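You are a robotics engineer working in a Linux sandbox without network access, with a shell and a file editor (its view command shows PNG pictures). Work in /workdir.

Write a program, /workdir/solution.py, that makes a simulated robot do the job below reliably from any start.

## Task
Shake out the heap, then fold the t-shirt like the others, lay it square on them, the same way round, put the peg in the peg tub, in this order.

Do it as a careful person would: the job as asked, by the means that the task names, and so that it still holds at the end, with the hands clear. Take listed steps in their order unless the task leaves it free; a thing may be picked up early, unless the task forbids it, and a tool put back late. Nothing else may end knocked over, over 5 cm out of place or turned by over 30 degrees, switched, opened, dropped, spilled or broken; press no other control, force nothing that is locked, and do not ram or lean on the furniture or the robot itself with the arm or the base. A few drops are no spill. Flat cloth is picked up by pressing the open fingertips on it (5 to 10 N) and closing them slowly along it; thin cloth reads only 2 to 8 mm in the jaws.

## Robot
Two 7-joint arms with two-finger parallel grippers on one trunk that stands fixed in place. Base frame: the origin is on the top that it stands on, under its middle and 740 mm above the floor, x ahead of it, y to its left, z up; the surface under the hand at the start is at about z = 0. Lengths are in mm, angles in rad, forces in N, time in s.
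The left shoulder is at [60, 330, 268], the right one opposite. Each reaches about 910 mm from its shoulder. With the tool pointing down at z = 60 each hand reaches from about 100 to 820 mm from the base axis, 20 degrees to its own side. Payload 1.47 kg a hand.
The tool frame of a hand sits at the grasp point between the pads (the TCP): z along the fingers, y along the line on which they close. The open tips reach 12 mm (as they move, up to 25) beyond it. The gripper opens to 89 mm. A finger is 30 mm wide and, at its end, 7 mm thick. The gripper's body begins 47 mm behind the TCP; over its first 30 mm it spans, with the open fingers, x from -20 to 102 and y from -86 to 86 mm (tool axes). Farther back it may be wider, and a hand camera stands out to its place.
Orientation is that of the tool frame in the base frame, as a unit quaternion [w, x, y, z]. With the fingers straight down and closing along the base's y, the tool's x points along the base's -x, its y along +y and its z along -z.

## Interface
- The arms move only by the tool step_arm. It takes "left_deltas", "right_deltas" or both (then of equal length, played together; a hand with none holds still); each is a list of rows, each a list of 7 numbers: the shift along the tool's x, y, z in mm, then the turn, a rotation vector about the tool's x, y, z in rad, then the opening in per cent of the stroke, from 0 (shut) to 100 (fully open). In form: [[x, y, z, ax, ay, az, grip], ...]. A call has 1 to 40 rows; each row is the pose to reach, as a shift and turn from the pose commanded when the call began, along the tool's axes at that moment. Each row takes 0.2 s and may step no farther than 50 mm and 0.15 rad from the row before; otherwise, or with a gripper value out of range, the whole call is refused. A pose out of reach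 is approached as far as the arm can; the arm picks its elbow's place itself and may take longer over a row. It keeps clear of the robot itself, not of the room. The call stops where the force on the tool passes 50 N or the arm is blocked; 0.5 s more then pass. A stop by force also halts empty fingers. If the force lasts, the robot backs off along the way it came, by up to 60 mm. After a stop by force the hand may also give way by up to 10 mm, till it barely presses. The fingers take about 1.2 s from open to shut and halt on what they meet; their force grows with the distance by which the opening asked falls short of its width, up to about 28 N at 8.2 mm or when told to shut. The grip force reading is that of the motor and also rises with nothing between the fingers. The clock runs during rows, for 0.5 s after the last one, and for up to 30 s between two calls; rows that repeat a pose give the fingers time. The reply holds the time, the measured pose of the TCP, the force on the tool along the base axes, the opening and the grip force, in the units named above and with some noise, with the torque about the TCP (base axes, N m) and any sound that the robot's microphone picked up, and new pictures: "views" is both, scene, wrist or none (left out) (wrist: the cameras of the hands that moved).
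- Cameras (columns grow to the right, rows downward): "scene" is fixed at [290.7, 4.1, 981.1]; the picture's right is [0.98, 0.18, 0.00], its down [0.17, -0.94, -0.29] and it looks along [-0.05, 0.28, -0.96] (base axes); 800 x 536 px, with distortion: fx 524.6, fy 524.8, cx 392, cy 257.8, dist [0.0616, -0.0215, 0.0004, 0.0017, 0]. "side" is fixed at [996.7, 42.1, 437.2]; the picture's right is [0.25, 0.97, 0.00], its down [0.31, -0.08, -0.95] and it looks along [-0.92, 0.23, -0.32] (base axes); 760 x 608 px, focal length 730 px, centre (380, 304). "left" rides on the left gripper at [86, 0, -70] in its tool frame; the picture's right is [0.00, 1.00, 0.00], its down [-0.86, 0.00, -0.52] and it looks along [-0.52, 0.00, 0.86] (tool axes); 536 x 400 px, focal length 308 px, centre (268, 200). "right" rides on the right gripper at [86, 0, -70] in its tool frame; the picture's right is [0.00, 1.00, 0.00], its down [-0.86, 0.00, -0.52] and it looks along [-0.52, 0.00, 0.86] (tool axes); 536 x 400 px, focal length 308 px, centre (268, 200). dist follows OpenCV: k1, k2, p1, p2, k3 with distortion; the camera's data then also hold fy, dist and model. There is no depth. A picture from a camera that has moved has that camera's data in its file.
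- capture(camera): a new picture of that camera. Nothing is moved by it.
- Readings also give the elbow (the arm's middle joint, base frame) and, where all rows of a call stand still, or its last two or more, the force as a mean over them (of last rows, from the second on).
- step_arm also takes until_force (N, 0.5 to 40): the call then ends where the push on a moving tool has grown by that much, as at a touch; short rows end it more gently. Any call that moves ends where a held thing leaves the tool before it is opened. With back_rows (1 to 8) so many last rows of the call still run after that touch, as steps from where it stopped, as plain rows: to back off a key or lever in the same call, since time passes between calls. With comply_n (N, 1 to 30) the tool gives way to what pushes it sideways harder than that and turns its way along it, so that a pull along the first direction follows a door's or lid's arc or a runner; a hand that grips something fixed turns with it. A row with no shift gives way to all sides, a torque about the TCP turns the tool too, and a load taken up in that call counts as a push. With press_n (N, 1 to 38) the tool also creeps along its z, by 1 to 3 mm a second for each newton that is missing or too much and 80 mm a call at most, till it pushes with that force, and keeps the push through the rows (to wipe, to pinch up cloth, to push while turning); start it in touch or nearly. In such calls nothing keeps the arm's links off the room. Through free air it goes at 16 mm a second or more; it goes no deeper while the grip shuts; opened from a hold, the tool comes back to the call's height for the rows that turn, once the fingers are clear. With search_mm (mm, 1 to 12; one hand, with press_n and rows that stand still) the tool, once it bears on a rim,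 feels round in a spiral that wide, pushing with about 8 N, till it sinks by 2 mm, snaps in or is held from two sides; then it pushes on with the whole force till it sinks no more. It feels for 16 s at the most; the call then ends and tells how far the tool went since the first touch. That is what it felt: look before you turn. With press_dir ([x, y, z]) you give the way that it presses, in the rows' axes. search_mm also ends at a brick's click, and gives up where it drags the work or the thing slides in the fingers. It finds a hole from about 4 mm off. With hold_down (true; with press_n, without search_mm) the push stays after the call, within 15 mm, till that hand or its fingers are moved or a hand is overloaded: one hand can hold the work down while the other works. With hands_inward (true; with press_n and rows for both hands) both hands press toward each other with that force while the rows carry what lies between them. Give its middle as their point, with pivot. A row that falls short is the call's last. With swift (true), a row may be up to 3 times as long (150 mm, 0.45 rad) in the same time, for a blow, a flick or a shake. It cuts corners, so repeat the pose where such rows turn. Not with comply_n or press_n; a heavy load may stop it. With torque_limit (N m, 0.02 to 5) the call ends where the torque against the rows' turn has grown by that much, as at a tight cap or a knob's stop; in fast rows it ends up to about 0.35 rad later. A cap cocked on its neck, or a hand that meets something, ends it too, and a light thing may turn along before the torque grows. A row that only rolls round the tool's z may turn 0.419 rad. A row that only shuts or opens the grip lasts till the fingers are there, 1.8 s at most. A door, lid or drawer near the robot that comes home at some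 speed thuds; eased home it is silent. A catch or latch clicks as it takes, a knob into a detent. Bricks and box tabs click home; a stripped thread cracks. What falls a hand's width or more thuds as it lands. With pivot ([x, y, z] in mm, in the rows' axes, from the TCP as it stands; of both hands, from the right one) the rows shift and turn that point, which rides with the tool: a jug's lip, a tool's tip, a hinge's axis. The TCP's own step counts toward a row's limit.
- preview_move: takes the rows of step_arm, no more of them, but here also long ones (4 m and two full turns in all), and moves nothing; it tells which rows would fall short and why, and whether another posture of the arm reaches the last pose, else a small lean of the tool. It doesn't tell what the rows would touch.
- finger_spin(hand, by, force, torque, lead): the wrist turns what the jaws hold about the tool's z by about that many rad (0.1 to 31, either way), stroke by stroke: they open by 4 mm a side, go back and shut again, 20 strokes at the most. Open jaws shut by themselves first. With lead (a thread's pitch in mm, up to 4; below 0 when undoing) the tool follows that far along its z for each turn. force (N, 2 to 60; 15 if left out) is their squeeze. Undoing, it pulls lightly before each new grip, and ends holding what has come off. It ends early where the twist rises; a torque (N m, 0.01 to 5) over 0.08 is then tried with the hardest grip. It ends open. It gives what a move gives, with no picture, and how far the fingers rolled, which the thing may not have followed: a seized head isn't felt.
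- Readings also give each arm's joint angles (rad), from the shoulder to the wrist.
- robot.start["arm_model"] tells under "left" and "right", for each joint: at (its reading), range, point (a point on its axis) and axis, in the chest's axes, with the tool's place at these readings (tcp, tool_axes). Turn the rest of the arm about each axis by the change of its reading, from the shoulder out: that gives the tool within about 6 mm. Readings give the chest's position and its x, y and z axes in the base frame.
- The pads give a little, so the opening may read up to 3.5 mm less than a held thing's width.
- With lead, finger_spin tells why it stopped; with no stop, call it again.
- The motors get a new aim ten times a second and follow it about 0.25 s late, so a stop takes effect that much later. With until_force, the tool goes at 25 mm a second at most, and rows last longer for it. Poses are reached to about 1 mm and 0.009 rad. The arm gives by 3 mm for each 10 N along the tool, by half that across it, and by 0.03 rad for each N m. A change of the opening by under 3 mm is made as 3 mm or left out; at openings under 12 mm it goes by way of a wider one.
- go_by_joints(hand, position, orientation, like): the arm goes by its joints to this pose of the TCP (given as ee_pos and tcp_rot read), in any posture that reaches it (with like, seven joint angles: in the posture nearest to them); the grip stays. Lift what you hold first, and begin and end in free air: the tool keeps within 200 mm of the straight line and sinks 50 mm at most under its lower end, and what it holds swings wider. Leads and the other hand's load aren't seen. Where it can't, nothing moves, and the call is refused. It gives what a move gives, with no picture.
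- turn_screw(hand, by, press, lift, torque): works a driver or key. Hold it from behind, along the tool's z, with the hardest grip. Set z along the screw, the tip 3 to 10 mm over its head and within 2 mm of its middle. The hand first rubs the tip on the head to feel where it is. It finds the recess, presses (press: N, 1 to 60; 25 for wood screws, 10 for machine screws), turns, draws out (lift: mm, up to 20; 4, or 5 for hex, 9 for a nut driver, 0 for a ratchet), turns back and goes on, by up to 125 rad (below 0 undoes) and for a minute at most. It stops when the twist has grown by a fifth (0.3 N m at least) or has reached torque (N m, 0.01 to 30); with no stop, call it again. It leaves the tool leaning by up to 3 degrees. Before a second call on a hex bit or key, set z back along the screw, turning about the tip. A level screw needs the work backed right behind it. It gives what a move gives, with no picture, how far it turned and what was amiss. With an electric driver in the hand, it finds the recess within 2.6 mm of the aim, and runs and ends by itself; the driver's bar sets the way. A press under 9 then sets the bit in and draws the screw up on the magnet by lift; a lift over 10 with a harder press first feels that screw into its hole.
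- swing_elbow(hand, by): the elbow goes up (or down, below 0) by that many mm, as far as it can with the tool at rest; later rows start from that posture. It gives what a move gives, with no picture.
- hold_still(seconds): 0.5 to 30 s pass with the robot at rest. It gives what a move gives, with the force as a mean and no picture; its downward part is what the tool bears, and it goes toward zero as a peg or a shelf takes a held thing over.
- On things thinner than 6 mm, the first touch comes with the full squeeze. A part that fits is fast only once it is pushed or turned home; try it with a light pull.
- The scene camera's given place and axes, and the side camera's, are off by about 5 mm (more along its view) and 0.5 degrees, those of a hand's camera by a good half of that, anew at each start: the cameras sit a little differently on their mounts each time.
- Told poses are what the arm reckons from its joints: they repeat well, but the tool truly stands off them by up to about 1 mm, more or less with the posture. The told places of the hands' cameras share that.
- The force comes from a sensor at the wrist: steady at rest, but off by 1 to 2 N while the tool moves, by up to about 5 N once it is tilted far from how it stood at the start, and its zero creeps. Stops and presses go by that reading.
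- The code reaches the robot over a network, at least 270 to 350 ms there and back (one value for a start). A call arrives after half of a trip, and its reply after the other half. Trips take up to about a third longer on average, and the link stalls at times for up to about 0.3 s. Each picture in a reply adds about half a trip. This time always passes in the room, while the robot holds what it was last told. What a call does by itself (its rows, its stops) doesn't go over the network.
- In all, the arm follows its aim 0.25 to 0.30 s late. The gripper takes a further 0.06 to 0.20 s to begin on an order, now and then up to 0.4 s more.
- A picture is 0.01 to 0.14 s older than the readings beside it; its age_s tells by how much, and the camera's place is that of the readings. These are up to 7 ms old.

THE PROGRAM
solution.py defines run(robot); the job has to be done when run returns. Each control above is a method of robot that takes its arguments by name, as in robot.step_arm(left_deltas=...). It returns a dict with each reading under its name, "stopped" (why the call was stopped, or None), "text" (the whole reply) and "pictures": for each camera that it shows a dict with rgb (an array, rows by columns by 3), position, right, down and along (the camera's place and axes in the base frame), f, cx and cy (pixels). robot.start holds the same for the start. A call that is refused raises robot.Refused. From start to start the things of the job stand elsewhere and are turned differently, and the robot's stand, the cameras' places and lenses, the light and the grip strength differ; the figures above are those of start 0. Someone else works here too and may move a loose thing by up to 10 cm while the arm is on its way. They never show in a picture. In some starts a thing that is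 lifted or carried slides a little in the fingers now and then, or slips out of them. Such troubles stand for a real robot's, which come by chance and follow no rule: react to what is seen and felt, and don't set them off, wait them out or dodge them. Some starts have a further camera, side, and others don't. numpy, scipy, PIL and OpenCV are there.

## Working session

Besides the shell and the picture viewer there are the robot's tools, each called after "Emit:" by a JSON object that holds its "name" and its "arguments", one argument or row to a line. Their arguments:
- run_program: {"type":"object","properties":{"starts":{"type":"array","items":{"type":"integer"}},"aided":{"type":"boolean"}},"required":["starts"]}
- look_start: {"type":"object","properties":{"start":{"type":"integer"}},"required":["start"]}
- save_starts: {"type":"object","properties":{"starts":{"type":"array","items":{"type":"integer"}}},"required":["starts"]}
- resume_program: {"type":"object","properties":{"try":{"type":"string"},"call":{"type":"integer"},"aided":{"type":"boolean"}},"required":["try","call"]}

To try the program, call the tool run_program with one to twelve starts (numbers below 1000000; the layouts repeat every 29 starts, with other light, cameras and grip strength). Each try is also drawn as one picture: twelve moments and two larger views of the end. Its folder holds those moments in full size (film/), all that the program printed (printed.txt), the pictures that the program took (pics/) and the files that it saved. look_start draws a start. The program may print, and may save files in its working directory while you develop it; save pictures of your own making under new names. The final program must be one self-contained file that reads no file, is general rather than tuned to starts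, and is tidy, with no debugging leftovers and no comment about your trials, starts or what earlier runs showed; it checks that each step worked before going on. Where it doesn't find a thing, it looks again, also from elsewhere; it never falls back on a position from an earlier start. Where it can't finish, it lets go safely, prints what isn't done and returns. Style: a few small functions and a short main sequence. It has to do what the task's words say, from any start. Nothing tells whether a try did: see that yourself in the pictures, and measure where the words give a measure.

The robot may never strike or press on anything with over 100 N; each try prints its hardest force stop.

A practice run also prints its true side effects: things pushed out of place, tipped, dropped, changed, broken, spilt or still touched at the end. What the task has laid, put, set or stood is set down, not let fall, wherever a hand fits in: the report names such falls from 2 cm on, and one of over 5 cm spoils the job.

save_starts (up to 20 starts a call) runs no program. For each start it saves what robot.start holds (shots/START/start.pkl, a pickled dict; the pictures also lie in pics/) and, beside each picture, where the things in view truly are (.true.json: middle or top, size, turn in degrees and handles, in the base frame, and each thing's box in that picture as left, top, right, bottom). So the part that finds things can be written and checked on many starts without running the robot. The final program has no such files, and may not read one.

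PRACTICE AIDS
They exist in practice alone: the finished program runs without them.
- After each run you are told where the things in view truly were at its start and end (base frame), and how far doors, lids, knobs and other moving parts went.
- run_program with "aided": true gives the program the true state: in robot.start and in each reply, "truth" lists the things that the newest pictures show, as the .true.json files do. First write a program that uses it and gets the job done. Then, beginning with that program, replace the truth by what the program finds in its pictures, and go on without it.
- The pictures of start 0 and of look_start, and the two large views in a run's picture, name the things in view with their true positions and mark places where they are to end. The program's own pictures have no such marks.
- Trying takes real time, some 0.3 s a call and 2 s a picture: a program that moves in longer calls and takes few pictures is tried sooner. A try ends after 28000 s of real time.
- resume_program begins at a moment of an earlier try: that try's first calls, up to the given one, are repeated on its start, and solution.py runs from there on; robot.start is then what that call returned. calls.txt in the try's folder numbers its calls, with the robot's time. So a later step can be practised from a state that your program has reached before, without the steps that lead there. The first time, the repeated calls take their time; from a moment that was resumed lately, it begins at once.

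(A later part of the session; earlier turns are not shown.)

View /workdir/v/a.jpg

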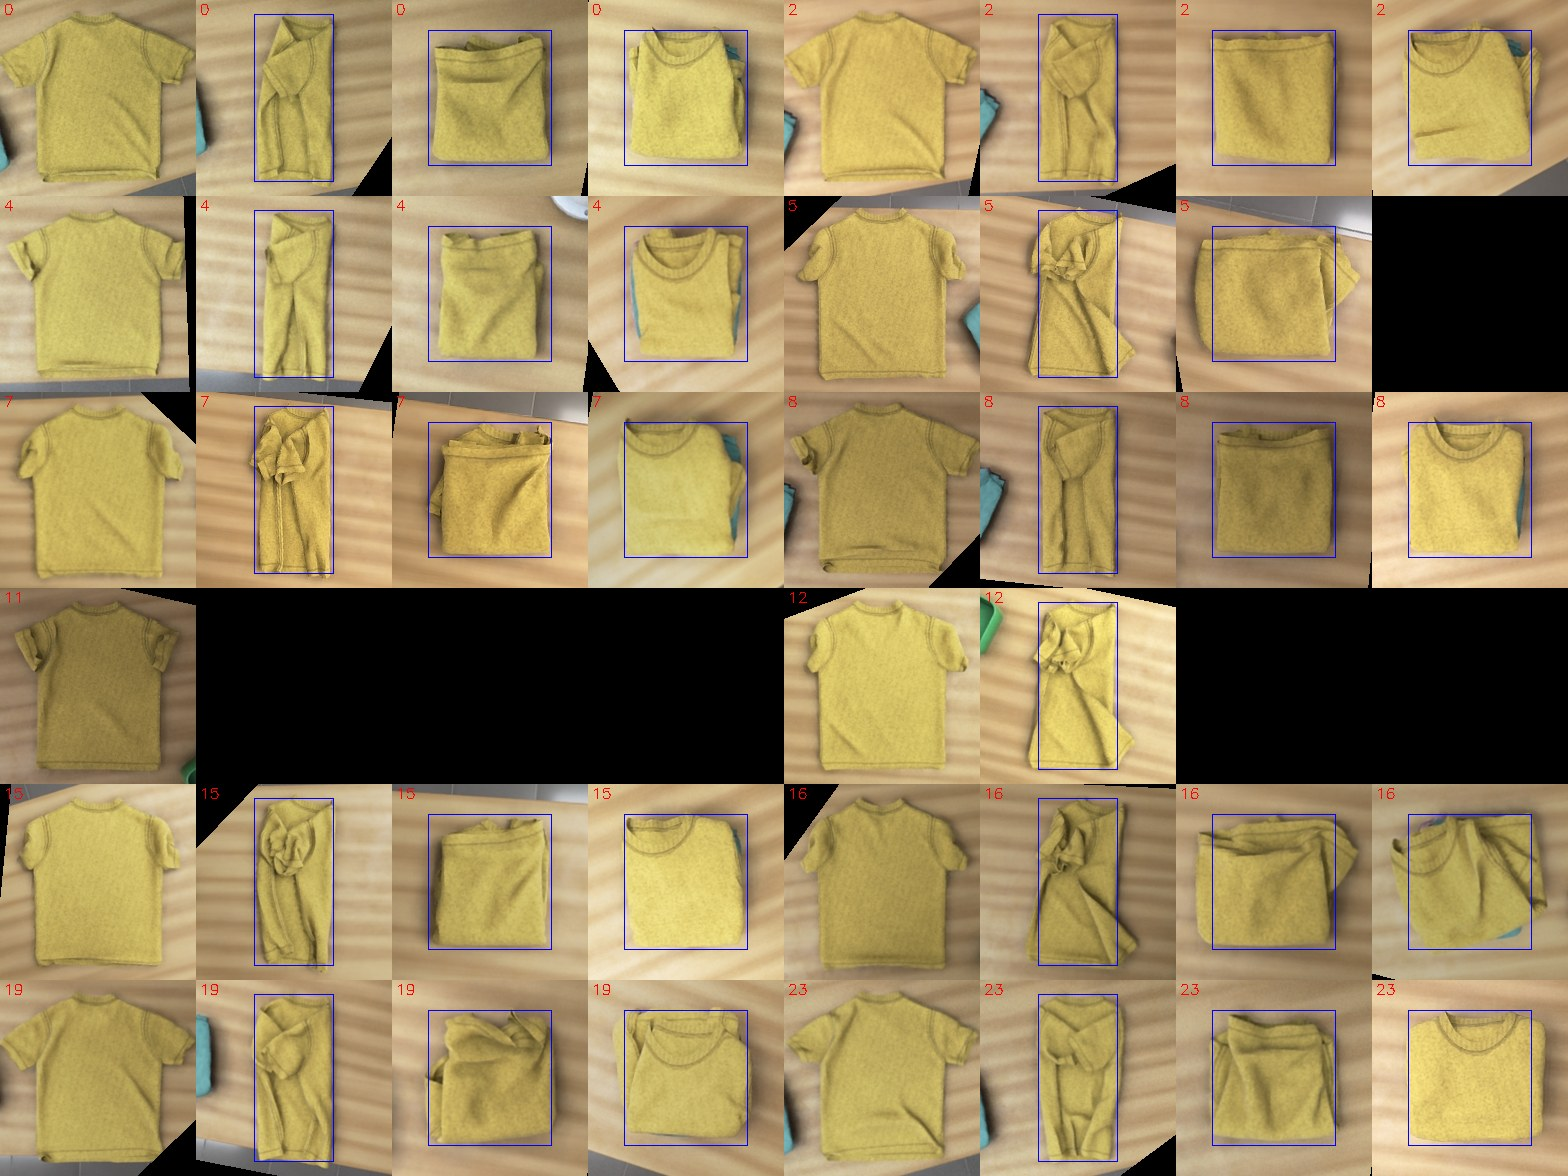

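```bash
cd /workdir
for s in 11 12; do echo == $s; grep -v "^  " runs/022_start$s/log.txt | tail -14 | cut -c1-230; done; echo == 16; grep -A14 ">> put_peg" runs/022_start16/log.txt | cut -c1-110 | head -3; grep -B8 -A3 -m1 "blocked" runs/022_start16/log.txt | cut -c1-220; echo == 5; grep -v "^  " runs/022_start5/log.txt | tail -9 | cut -c1-330; python3 dev/cal.py 022
```

```text
== 11
85 step 256.3 r[243, -22, 27] F[0.3, 0.9, 6.7] w3.1 e[78, -256, 556]  [[211, -12, 11], [233, 105, 13], [503, -1, 11], [477, -89, 25]] open 0.65 top 35.0
86 step 258.8 r[257, 60, 36] F[0.8, -1.0, 2.1] w2.7 e[60, -114, 473]  [[224, 61, 18], [233, 106, 14], [497, -2, 11], [454, -86, 27]] open 0.56 top 38.0
87 step 262.3 r[266, 108, 159] F[0.6, -1.2, 1.7] w20.7 e[68, -123, 481]  [[228, 58, 16], [233, 106, 13], [497, -2, 11], [457, -88, 26]] open 0.58 top 35.0
<< fold_in None
88 step 265.2 r[330, 40, 446] F[-0.1, -0.4, -1.3] w88.4 e[91, -301, 563]  [[228, 58, 16], [233, 106, 13], [497, -2, 11], [457, -88, 26]] open 0.58 top 35.0
89 capture {'camera': 'right'}
>> fold_in (,F(431,-105,73),127.01)
90 step 268.1 r[363, -130, 394] F[0.1, -0.2, -0.8] w88.4 e[133, -474, 518] ['the right forearm leant on something, up to 87 N', 'hardest press of base, trunk or arm so far: 54 N', 'stops so far: 1', 'stopped in row 6 (right hand):
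!! fold_in stopped in row 6 (right hand): the arm was blocked (forearm on something outside); the commanded pose is now the measured one
!! fold_sides stopped in row 6 (right hand): the arm was blocked (forearm on something outside); the commanded pose is now the measured one
Traceback (most recent call last):
<run_path>.Trouble: stopped in row 6 (right hand): the arm was blocked (forearm on something outside); the commanded pose is now the measured one

91 capture {'camera': 'side'}
== 12
61 step 172.2 l[289, -25, 446] F[0.2, 0.2, 0.0] w88.8 e[-42, 295, 545]  [[263, -81, 4], [178, 115, 10], [388, 137, 27], [413, 82, 30]] open 0.57 top 40.0
62 capture {'camera': 'left'}
63 step 174.6 l[293, 36, 446] F[0.4, -0.1, 0.0] w88.8 e[-77, 311, 532]  [[263, -81, 4], [178, 115, 10], [388, 137, 27], [413, 82, 30]] open 0.57 top 40.0
64 capture {'camera': 'left'}
== body_frame F(185,17,12)
<< fold_sides (F(185,17,12),mask55260)
>> fold_in_half (,,F(185,17,12),mask55260)
65 step 178.7 l[411, 380, 316] F[0.1, -0.2, 0.2] w88.8 e[-5, 283, 555]  [[263, -81, 4], [178, 115, 10], [388, 137, 27], [413, 82, 30]] open 0.57 top 40.0
66 step 182.6 l[244, 167, 197] F[0.2, -0.1, 0.1] w33.6 e[-116, 340, 508] r[263, -138, 198] F[-0.1, -0.3, -0.4] w34.4 e[-76, -380, 528] ['the left upper arm leant on something, up to 65 N', 'hardest press of base, trunk or arm so f
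!! fold_in_half stopped in row 9 (left hand): the arm was blocked (upper arm on something outside); the commanded pose is now the measured one
Traceback (most recent call last):
<run_path>.Trouble: stopped in row 9 (left hand): the arm was blocked (upper arm on something outside); the commanded pose is now the measured one

67 capture {'camera': 'side'}
== 16
>> put_peg (,)
104 step 326.0 l[100, 638, 193] F[0.0, 0.2, -0.3] w88.8 e[-38, 302, 548]  [[170, 640, 11], [214, 440, 29], [15
105 capture {'camera': 'left'}
110 step 337.0 l[410, 380, 314] F[0.0, 0.2, -0.4] w88.8 e[-10, 312, 557]  [[170, 640, 11], [214, 440, 29], [151, 457, 45], [133, 531, 49]] open 0.33 top 82.0
111 step 340.2 r[230, -102, 266] F[-0.2, -0.1, 0.0] w88.8 e[-152, -159, 388]  [[170, 640, 11], [214, 440, 29], [151, 457, 45], [133, 531, 49]] open 0.33 top 82.0
112 capture {'camera': 'right'}
== rectangle (F(219,-175,40),[110.9, 111.4])
113 step 349.9 r[148, -187, 256] F[0.2, -0.2, 0.1] w88.8 e[-26, -435, 533]  [[170, 640, 11], [214, 440, 29], [151, 457, 45], [133, 531, 49]] open 0.33 top 82.0
114 step 351.3 r[149, -186, 256] F[0.0, -0.2, 0.1] w88.8 e[-26, -434, 533]  [[170, 640, 11], [214, 440, 29], [151, 457, 45], [133, 531, 49]] open 0.33 top 82.0
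115 capture {'camera': 'right'}
>> carry_peg (,,F(47,-222,-154),F(219,-175,40))
116 step 353.2 r[149, -185, 256] F[-0.3, -0.4, -0.1] w56.4 e[-21, -438, 533] ['the right forearm leant on something, up to 39 N', 'stops so far: 1', 'stopped in row 1 (right hand): the arm was blocked (forearm on somethi
!! carry_peg stopped in row 1 (right hand): the arm was blocked (forearm on something outside); the commanded pose is now the measured one
117 step 356.8 l[410, 380, 443] F[0.0, 0.2, -0.7] w48.8 e[13, 317, 562] r[173, -176, 379] F[-0.1, -0.3, 0.3] w48.8 e[0, -416, 547] ['the right forearm leant on something, up to 14 N', 'stops so far: 1'] [[170, 640, 11], 
118 step 358.6 l[410, 381, 315] F[0.1, 0.4, -0.3] w88.8 e[-11, 311, 557] ['stops so far: 1'] [[170, 640, 11], [214, 440, 29], [151, 457, 45], [133, 531, 49]] open 0.33 top 82.0
== 5
78 step 237.3 l[325, 125, 34] F[0.0, -0.3, 0.5] w44.5 e[96, 298, 562] r[361, -32, 35] F[-0.3, 0.1, 0.9] w45.2 e[169, -279, 540]  [[458, -49, 3], [462, 166, 10], [360, 149, 8], [390, 68, 22]] open 0.33 top 31.0
79 step 243.0 l[327, 124, 30] F[0.7, 0.2, 7.2] w4.8 e[103, 298, 561] r[362, -30, 30] F[-0.5, -0.4, 7.0] w6.1 e[173, -278, 538]  [[445, -53, 2], [447, 161, 11], [349, 147, 7], [381, 65, 22]] open 0.3 top 34.0
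80 step 249.3 l[140, -249, 251] F[1.1, -2.0, -1.0] w4.4 e[150, 236, 536] r[226, -390, 254] F[-0.3, 0.7, -1.4] w4.4 e[-54, -312, 542] ['left hand out of reach, approached as far as the arm can: row 27 (row 27: the arm would meet the other arm; short by 15.0 mm and 0.035 rad)'] [[222, -436, 143], [171, -261, 111], [132, -245, 203]
!! flip_onto a pose is out of reach
!! stack a pose is out of reach
Traceback (most recent call last):
<run_path>.Trouble: a pose is out of reach

81 capture {'camera': 'side'}
  0 far  L   67   74   79   78   75   73   68 | W  149  155  151  147  139  128  118 | sleeves (215,187)d114 (213,-184)d141
  2 far  L   73   75   76   77   78   78   78 | W  153  155  153  151  151  152  141 | sleeves (217,190)d106 (213,-183)d132
  4 far  L   63   61   64   65   66   68   69 | W  128  128  125  125  123  129  123 | sleeves (238,176)d114 (208,-177)d130
  7 near L   87   85   82   78   77   74   72 | W  144  144  147  143  156  153  138 | sleeves (223,151)d49 (209,-159)d111
  8 far  L   74   75   76   75   77   77   80 | W  147  147  146  149  147  150  153 | sleeves (243,182)d110 (225,-186)d131
 11 near L   51   53   54   52   51   51   52 | W  134  139  146  165  196  219  183 | sleeves (245,161)d111 (234,-161)d127
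 15 near L   69   79   92  102  101  106  102 | W  134  139  152  159  153  154  144 | sleeves (237,147)d38 (218,-149)d111
 19 far  L   74   78   83   84   84   93   92 | W  147  152  155  153  167  162  150 | sleeves (223,194)d94 (212,-183)d140
 23 far  L   61   63   72   77   80   81   83 | W  125  136  147  165  170  177  176 | sleeves (35,83)d24 (36,-105)d40
```

```bash
cd /workdir; python3 - <<'E'
import cv2,numpy as np
ims=[cv2.imread(f'runs/022_start{s}/film.png')[600:,:640] for s in (11,12,16,5)]
cv2.imwrite('v/b.jpg',np.vstack([np.hstack(ims[:2]),np.hstack(ims[2:])]))
E
```

```text
(no output)
```

View /workdir/v/b.jpg

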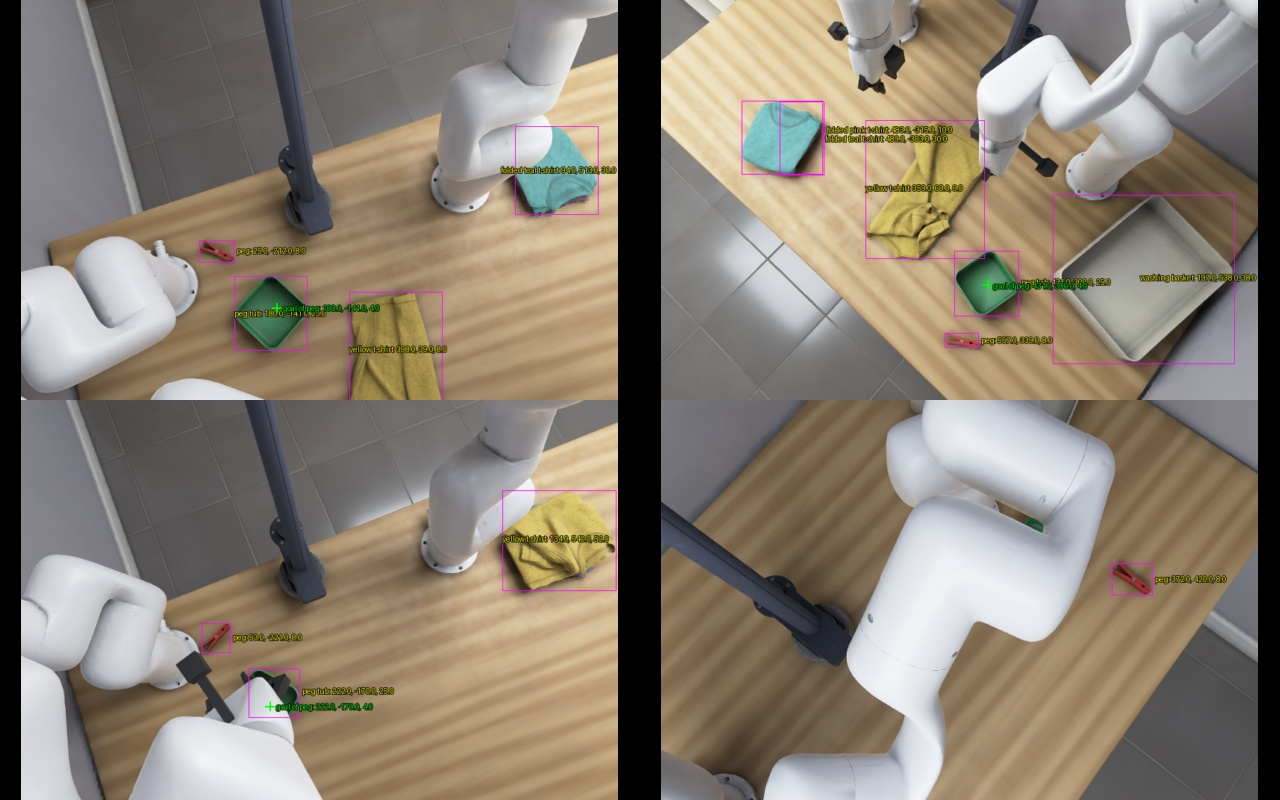

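```bash
cd /workdir && cat src/motion.py
```

```text
import cv2
import numpy as np
from scipy import ndimage
from scipy.spatial.transform import Rotation

HANDS = ("left", "right")
SIDE = {"left": 1, "right": -1}
OTHER = {"left": "right", "right": "left"}
SHOULDER = {"left": np.array([60.0, 330.0]), "right": np.array([60.0, -330.0])}
TIP = 25.0                        # shut fingertips reach this far beyond the TCP
WRIST = 247.0                     # from the TCP back to the wrist's centre
CAMERA = np.array([86.0, 0.0, -70.0])
VIEW_LEAN = 0.33                  # at this lean, what is under the camera shows clear of the fingers
WRIST_GAP = 150.0                 # least distance between the two wrists
ROLL_RANGE = 2.8                  # usable wrist roll to either side of the arm's plane

BODY_WIDTH, BODY_LENGTH, SLEEVE_SPAN = 248.0, 338.0, 375.0      # the shirt, lying flat
PILE_HEIGHT = 40.0


class Trouble(Exception):
    """A step did not work out."""


# ---------------------------------------------------------------- geometry

def unit(angle):
    return np.array([np.cos(angle), np.sin(angle)])


def angle_of(v):
    return float(np.arctan2(v[1], v[0]))


def norm(v):
    return np.linalg.norm(v, axis=-1)


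def wrap(angle, period=2 * np.pi):
    return (angle + period / 2) % period - period / 2


class Frame:
    """A place on the table with a direction: coordinates are (along it, to its left)."""

    def __init__(self, origin, angle):
        self.origin, self.angle = np.array(origin, float), angle
        self.axes = np.array([unit(angle), unit(angle + np.pi / 2)])

    def world(self, local):
        return self.origin + np.asarray(local, float) @ self.axes

    def local(self, xy):
        return (xy - self.origin) @ self.axes.T

    def moved(self, local):
        return Frame(self.world(local), self.angle)

    def turned(self, angle):
        return Frame(self.origin, self.angle + angle)


def pose(xy, z, heading, grip, lean=(0.0, 0.0)):
    """A hand's state: fingertips' place, direction of the tool's x, way the wrist tips, opening."""
    return np.array([xy[0], xy[1], z, heading, lean[0], lean[1], grip], float)


def rotation(p):
    return Rotation.from_rotvec([-p[5], p[4], 0]) * Rotation.from_euler("xz", [np.pi, p[3]])


def changed(p, shift=(0, 0, 0), grip=None):
    q = p.copy()
    q[:3] += shift
    q[6] = p[6] if grip is None else grip
    return q


def wrist_offset(hand, p):
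    """From the shoulder to the wrist, seen from above."""
    return p[:2] + (WRIST + TIP) * p[4:6] * np.sinc(norm(p[4:6]) / np.pi) - SHOULDER[hand]


def reach_range(z):
    """How near to and far from its shoulder a wrist may be; any nearer, the elbow swings out behind."""
    return 230 + 0.25 * np.clip(z - 25, 0, 250), 70 + np.sqrt(620 ** 2 - z ** 2)


def strain(hand, p):
    """Zero for a pose that the arm takes with ease, else about the millimetres that it is out."""
    out = wrist_offset(hand, p)
    near, far = reach_range(p[2])
    roll = abs(p[3] - angle_of(out))
    crowded = max(260 - norm(p[:2] - SHOULDER[OTHER[hand]]), 0)
    return max(near - norm(out), norm(out) - far, 0) + 200 * max(roll - ROLL_RANGE, 0) + crowded


def fitted(hand, p):
    """The pose with the lean and the roll that the arm needs to get there."""
    q, out = p.copy(), wrist_offset(hand, p)
    plane = angle_of(out)
    q[4:6] += unit(plane) * (np.clip(norm(out), *reach_range(p[2])) - norm(out)) / WRIST
    q[3] = np.clip(q[3], plane - ROLL_RANGE, plane + ROLL_RANGE)
    return q


def fitted_together(poses):
    """Poses for one hand or both, leaning the wrists apart where they would meet."""
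    poses = {h: fitted(h, p) for h, p in poses.items()}
    for _ in range(3 * (len(poses) - 1)):
        gap = np.subtract(*[SHOULDER[h] + wrist_offset(h, poses[h]) for h in HANDS])
        push = np.append(np.zeros(4), [*unit(angle_of(gap)), 0]) * max(WRIST_GAP - norm(gap), 0) / (2 * WRIST)
        poses = {h: fitted(h, p + SIDE[h] * push) for h, p in poses.items()}
    return poses


def view_pose(xy, height, heading, offset=(0.0, 0.0)):
    """The pose that puts the hand's camera at xy + offset and shows xy clear of the fingers."""
    u = unit(heading)
    p = pose((0, 0), 0, heading, 100, (np.arctan(u @ offset / height) - VIEW_LEAN) * u)
    p[:3] = np.append(xy + offset, height) + rotation(p).apply([0, 0, TIP] - CAMERA)
    return p


# ---------------------------------------------------------------- arms

class Arms:
    """Moves the hands along waypoints given in the base frame."""

    def __init__(self, robot):
        self.robot, self.reply = robot, robot.start
        self.grip = {h: 100.0 if self.width(h) > 12 else 0.0 for h in HANDS}

    def width(self, hand):
        return self.reply[hand + "_width"]

    def measured(self, hand):
        w, x, y, z = self.reply[hand + "_tcp_rot"]
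        return np.array(self.reply[hand + "_ee_pos"], float), Rotation.from_quat([x, y, z, w])

    def now(self, hand):
        tcp, turn = self.measured(hand)
        up = -turn.apply([0, 0, 1])
        tip = tcp - TIP * up
        p = pose(tip, tip[2], 0, self.grip[hand], unit(angle_of(up)) * np.arccos(np.clip(up[2], -1, 1)))
        heading = angle_of((Rotation.from_rotvec([p[5], -p[4], 0]) * turn).apply([1, 0, 0]))
        rough = angle_of(wrist_offset(hand, p)) + SIDE[hand] * self.reply[hand + "_joint angles"][6]
        p[3] = rough + wrap(heading - rough)
        return p

    def rows(self, hand, path):
        tcp, turn = self.measured(hand)
        back = turn.inv()
        return [[*back.apply(p[:3] - rotation(p).apply([0, 0, TIP]) - tcp).tolist(),
                 *(back * rotation(p)).as_rotvec().tolist(), float(p[6])] for p in path]

    def play(self, paths, **options):
        """Runs one pose a row; tells whether the hands got to the end."""
        for first in range(0, len(next(iter(paths.values()))), 40):
            part = {h: path[first:first + 40] for h, path in paths.items()}
            self.reply = self.robot.step_arm(**{h + "_deltas": self.rows(h, p) for h, p in part.items()},
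                                             views="none", **options)
            self.grip.update({h: p[-1][6] for h, p in part.items()})
            if self.reply["stopped"] or "out of reach" in self.reply["text"]:
                return False
        return True

    def move(self, ways, step=42.0, rest=0, **options):
        """Goes through each hand's waypoints, the hands in step with each other."""
        paths = {h: [self.now(h)] for h in ways}
        for goals in zip(*ways.values()):
            lines = np.linspace([paths[h][-1] for h in ways], goals, 21)
            fine = np.stack([lines[0]] + [list(fitted_together(dict(zip(ways, ps))).values()) for ps in lines[1:]], 1)
            change = np.diff(fine, axis=1)
            cost = np.maximum(norm(change[..., :3]) / step, norm(change[..., 3:6]) / 0.13).max(axis=0)
            spent = np.append(0, np.cumsum(cost + 1e-6))
            marks = np.linspace(0, spent[-1], int(spent[-1]) + 2)[1:]
            for h, line, goal in zip(ways, fine, goals):
                paths[h] += [np.append([np.interp(m, spent, c) for c in line.T[:6]], goal[6]) for m in marks]
        return self.play({h: path[1:] + path[-1:] * rest for h, path in paths.items()}, **options)

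    def go(self, ways, **options):
        if not self.move(ways, **options):
            raise Trouble(self.reply["stopped"] or "a pose is out of reach")

    def can_reach(self, ways):
        steps = [fitted_together(dict(zip(ways, goals))) for goals in zip(*ways.values())]
        rows = {h + "_deltas": self.rows(h, [step[h] for step in steps]) for h in ways}
        text = self.robot.preview_move(**rows)["text"]
        return "short by" not in text

    def park(self, *hands):
        rest = {h: pose((410, SIDE[h] * 380), 290, SIDE[h] * np.pi / 2, 100) for h in hands}
        ways = {h: [p] for h, p in rest.items() if norm(self.now(h)[:3] - p[:3]) > 20}
        if ways:
            self.go(ways)

    def choose(self, ways, cost=lambda way: 0):
        """The hand and the way that are easiest to take; the other hand makes room."""
        def effort(hand, way):
            p = now[hand]
            travel = 0.04 * norm(way[0][:2] - p[:2]) + 8 * (abs(way[0][3] - p[3]) + abs(way[-1][3] - way[0][3]))
            return max(strain(hand, q) for q in way) + travel + cost(way)
        now = {h: self.now(h) for h in HANDS}
        hand, way = min(((h, way) for h in HANDS for way in ways), key=lambda option: effort(*option))
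        self.park(OTHER[hand])
        return hand, way

    def pinch(self, poses, thickness=0.0):
        """Presses the open fingertips on the cloth and closes them slowly; tells whether all hold some."""
        self.go({h: [changed(p, (0, 0, z)) for z in (130, 30 + thickness, 14 + thickness, 6 + thickness)]
                 for h, p in poses.items()})
        opening = max(p[6] for p in poses.values())
        grips = [opening] * 3 + list(np.arange(opening - 7, 14, -7)) + [0, 0]
        self.play({h: [changed(self.now(h), grip=g) for g in grips] for h in poses}, press_n=7)
        return self.holding(*poses)

    def holding(self, *hands):
        return all(self.grip[h] == 0 and self.width(h) > 0.8 for h in hands)

    def release(self, *hands, opening=30, sweep=(0, 0, 0)):
        """Opens the fingers a little, strokes the cloth's end flat by sweep and takes the hands up."""
        def way(p):
            swept = changed(p, sweep)
            out = changed(swept, rotation(p).apply([0, 0, -50]))
            return [p, p, swept, out, changed(out, (0, 0, 80))]
        self.move({h: way(changed(self.now(h), grip=opening)) for h in hands}, step=25)
```

```bash
cd /workdir && cat src/vision.py
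```

```text
# ---------------------------------------------------------------- pictures

CELL = 1.5
ORIGIN = np.array([-120.0, -720.0])
GRID = ORIGIN + CELL * np.moveaxis(np.mgrid[:630, :960], 0, -1)


def cells(xy):
    """Indices into a map of the table."""
    index = np.round((xy - ORIGIN) / CELL).astype(int)
    return tuple(np.moveaxis(np.clip(index, 0, np.array(GRID.shape[:2]) - 1), -1, 0))


def colours(picture):
    """Per pixel: green against red, blue against green and brightness, as logarithms."""
    r, g, b = np.moveaxis(np.log(cv2.GaussianBlur(picture["rgb"].astype(np.float32), (0, 0), 0.6) + 4), -1, 0)
    return np.dstack([g - r, b - g, g])


def wood_colour(picture):
    c = colours(picture)
    return np.median(c[(abs(c[..., 0] + 0.27) < 0.22) & (abs(c[..., 1] + 0.45) < 0.3) & (c[..., 2] > 4)], axis=0)


class Sight:
    """A picture, as maps of the table."""

    def __init__(self, picture, wood):
        self.picture, self.colours = picture, (colours(picture) - wood).astype(np.float32)

    def at(self, xy, z):
        """The colours seen at these places of the plane at height z; NaN outside the picture."""
        c = self.picture
        ray = np.dstack([xy, np.full(xy.shape[:2], z)]) - c["position"]
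        depth = np.maximum(ray @ c["along"], 1)
        x, y = ray @ c["right"] / depth, ray @ c["down"] / depth
        k1, k2, p1, p2, k3 = c.get("dist", np.zeros(5))
        r2 = np.minimum(x * x + y * y, 1.5)
        gain = 1 + r2 * (k1 + r2 * (k2 + r2 * k3))
        u = c["cx"] - 0.5 + c["f"] * (x * gain + 2 * p1 * x * y + p2 * (r2 + 2 * x * x))
        v = c["cy"] - 0.5 + c.get("fy", c["f"]) * (y * gain + 2 * p2 * x * y + p1 * (r2 + 2 * y * y))
        return cv2.remap(self.colours, u.astype(np.float32), v.astype(np.float32), cv2.INTER_LINEAR,
                         borderValue=(np.nan,) * 3)

    def mask(self, kind, z):
        a, b, light = np.moveaxis(self.at(GRID, z), -1, 0)
        yellow = 1.6 * a - b
        return {"table": (abs(a) < 0.3) & (yellow > -0.1) & (b < 0.15) & (light > -1.3),
                "shirt": (abs(a) < 0.3) & (yellow > 0.14),
                "pile": (a > 0.38) & (b > 0.12) & (light > -1.3),
                "tub": (a > 0.45) & (b < 0.1),
                "peg": (a < -0.15) & (yellow < -0.35)}[kind]


def largest(mask):
    """The largest patch of a mask, without specks or holes."""
    mask = cv2.morphologyEx(mask.astype(np.uint8), cv2.MORPH_OPEN, np.ones((3, 3)))
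    labels, count = ndimage.label(cv2.morphologyEx(mask, cv2.MORPH_CLOSE, np.ones((7, 7))))
    if not count:
        return labels > 0
    return ndimage.binary_fill_holes(labels == 1 + np.argmax(np.bincount(labels.ravel())[1:]))


def area(mask):
    return mask.sum() * CELL ** 2


def outline(mask):
    """Points a millimetre apart round a patch, counter-clockwise."""
    ring = max(cv2.findContours(mask.astype(np.uint8), cv2.RETR_EXTERNAL, cv2.CHAIN_APPROX_NONE)[0], key=len)
    ring = ndimage.gaussian_filter1d(ORIGIN + CELL * ring[:, 0, ::-1], 1, axis=0, mode="wrap")
    along = np.append(0, np.cumsum(norm(np.diff(ring, axis=0, append=ring[:1]))))
    return np.stack([np.interp(np.arange(along[-1]), along[:-1], c, period=along[-1]) for c in ring.T], -1)


def turning(ring, reach):
    """How sharply the outline turns at each point, between chords of that length."""
    ahead, behind = (np.roll(ring, -reach, 0) - ring) @ [1, 1j], (ring - np.roll(ring, reach, 0)) @ [1, 1j]
    return np.angle(ahead / behind)


def corners(ring, reach):
    turn = turning(ring, reach)
    return np.flatnonzero((turn == ndimage.maximum_filter1d(turn, 25, mode="wrap")) & (turn > 0.5))


def middle(mask):
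    return (GRID[mask].min(axis=0) + GRID[mask].max(axis=0)) / 2


def rectangle(mask):
    """The frame and the size of the rectangle that a patch fills, by its straight sides."""
    ring = outline(mask)
    angle = np.angle(np.sum(((np.roll(ring, -20, 0) - ring) @ [1, 1j]) ** 4)) / 4
    low, high = np.percentile(Frame((0, 0), angle).local(ring), [4, 96], axis=0)
    return Frame(Frame((0, 0), angle).world((low + high) / 2), angle), high - low


def neckline(sight, collar, z):
    """How clearly the low arc of a front neckline shows; the frame points inward from the collar's edge."""
    light = np.nan_to_num(sight.at(collar.world(np.moveaxis(np.mgrid[:90, -70:71], 0, -1)), z)[..., 2])
    dark = np.clip(ndimage.gaussian_filter(light, 4) - ndimage.gaussian_filter(light, 1), -0.04, 0.04) / 0.04
    t = np.linspace(-0.9, 0.9, 25)
    return max(ndimage.map_coordinates(dark, [depth - bow * (1 - np.cos(t)), 70 + shift + 42 * np.sin(t)], order=1).mean()
               for depth in range(36, 68) for shift in range(-15, 16, 3) for bow in (30, 45, 60))


def folded_shirt(sight, mask, z):
    """A folded shirt's frame (pointing away from its collar), length and width, and how well the collar shows."""
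    frame, size = rectangle(mask)
    ways = [(frame.turned(k * np.pi / 2), np.roll(size, k)) for k in range(4)]
    shows = [neckline(sight, way.moved((-size[0] / 2, 0)), z) for way, size in ways]
    return (*ways[int(np.argmax(shows))], max(shows))


def find_hem(mask):
    """The two corners of the hem (the body lies to the left of them), or None."""
    ring = outline(mask)
    skew, found = abs(turning(ring, 45) - np.pi / 2), corners(ring, 14)
    best, hem = 42, None
    for i in found:
        for j in found:
            edge = np.roll(ring, -i, 0)[:(j - i) % len(ring) + 1]
            span = norm(edge[-1] - edge[0])
            bulge = abs(Frame(edge[0], angle_of(edge[-1] - edge[0])).local(edge)[:, 1]).max()
            cost = bulge + abs(span - BODY_WIDTH) / 3 + 30 * min(skew[i], skew[j]) + 10 * max(skew[i], skew[j])
            if cost < best and abs(span - BODY_WIDTH) < 45:
                best, hem = cost, ring[[i, j]]
    return hem


def edges(frame, mask, stations):
    """Where a patch ends to the right and to the left of the frame's axis, at each station along it."""
    u, v = frame.local(GRID[mask]).T
    cuts = [v[abs(u - s) < 2] for s in stations]
    return np.array([(c.min(), c.max()) if len(c) else (0, 0) for c in cuts], float)


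def body_frame(mask, rough):
    """From the middle of the hem along the middle of the body."""
    stations = np.arange(25, 165, 10)
    slope, shift = np.polyfit(stations, edges(rough, mask, stations).mean(axis=1), 1)
    frame = rough.moved((0, shift)).turned(np.arctan(slope))
    u, v = frame.local(GRID[mask]).T
    return frame.moved((np.percentile(u[abs(v) < 30], 0.3) if (abs(v) < 30).any() else 0, 0))


def tip_pairs(masks):
    """Pairs of the cloth's corners that lie on the table, the sharpest and farthest apart first."""
    ring = outline(largest(np.sum(masks, axis=0) >= len(masks) - 1))
    votes = [(np.clip(turning(r, 8), 0, 1.4) * (norm(ring[:, None] - r) < 7)).max(axis=1) for r in map(outline, masks)]
    sharp = ndimage.gaussian_filter1d(np.sort(votes, axis=0)[1:].mean(axis=0), 3, mode="wrap")
    found = corners(ring, 12)
    pairs = [(norm(ring[i] - ring[j]) + 60 * (sharp[i] + sharp[j]), i, j) for i in found for j in found if i < j]
    return [ring[[i, j]] for _, i, j in sorted(pairs, reverse=True)]


def inside_corner(mask, corner, depth):
    """The place that deep in the cloth from one of its corners."""
    near = GRID[mask][norm(GRID[mask] - corner) < 35]
    return corner + depth * unit(angle_of(near.mean(axis=0) - corner)) if len(near) else corner
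```

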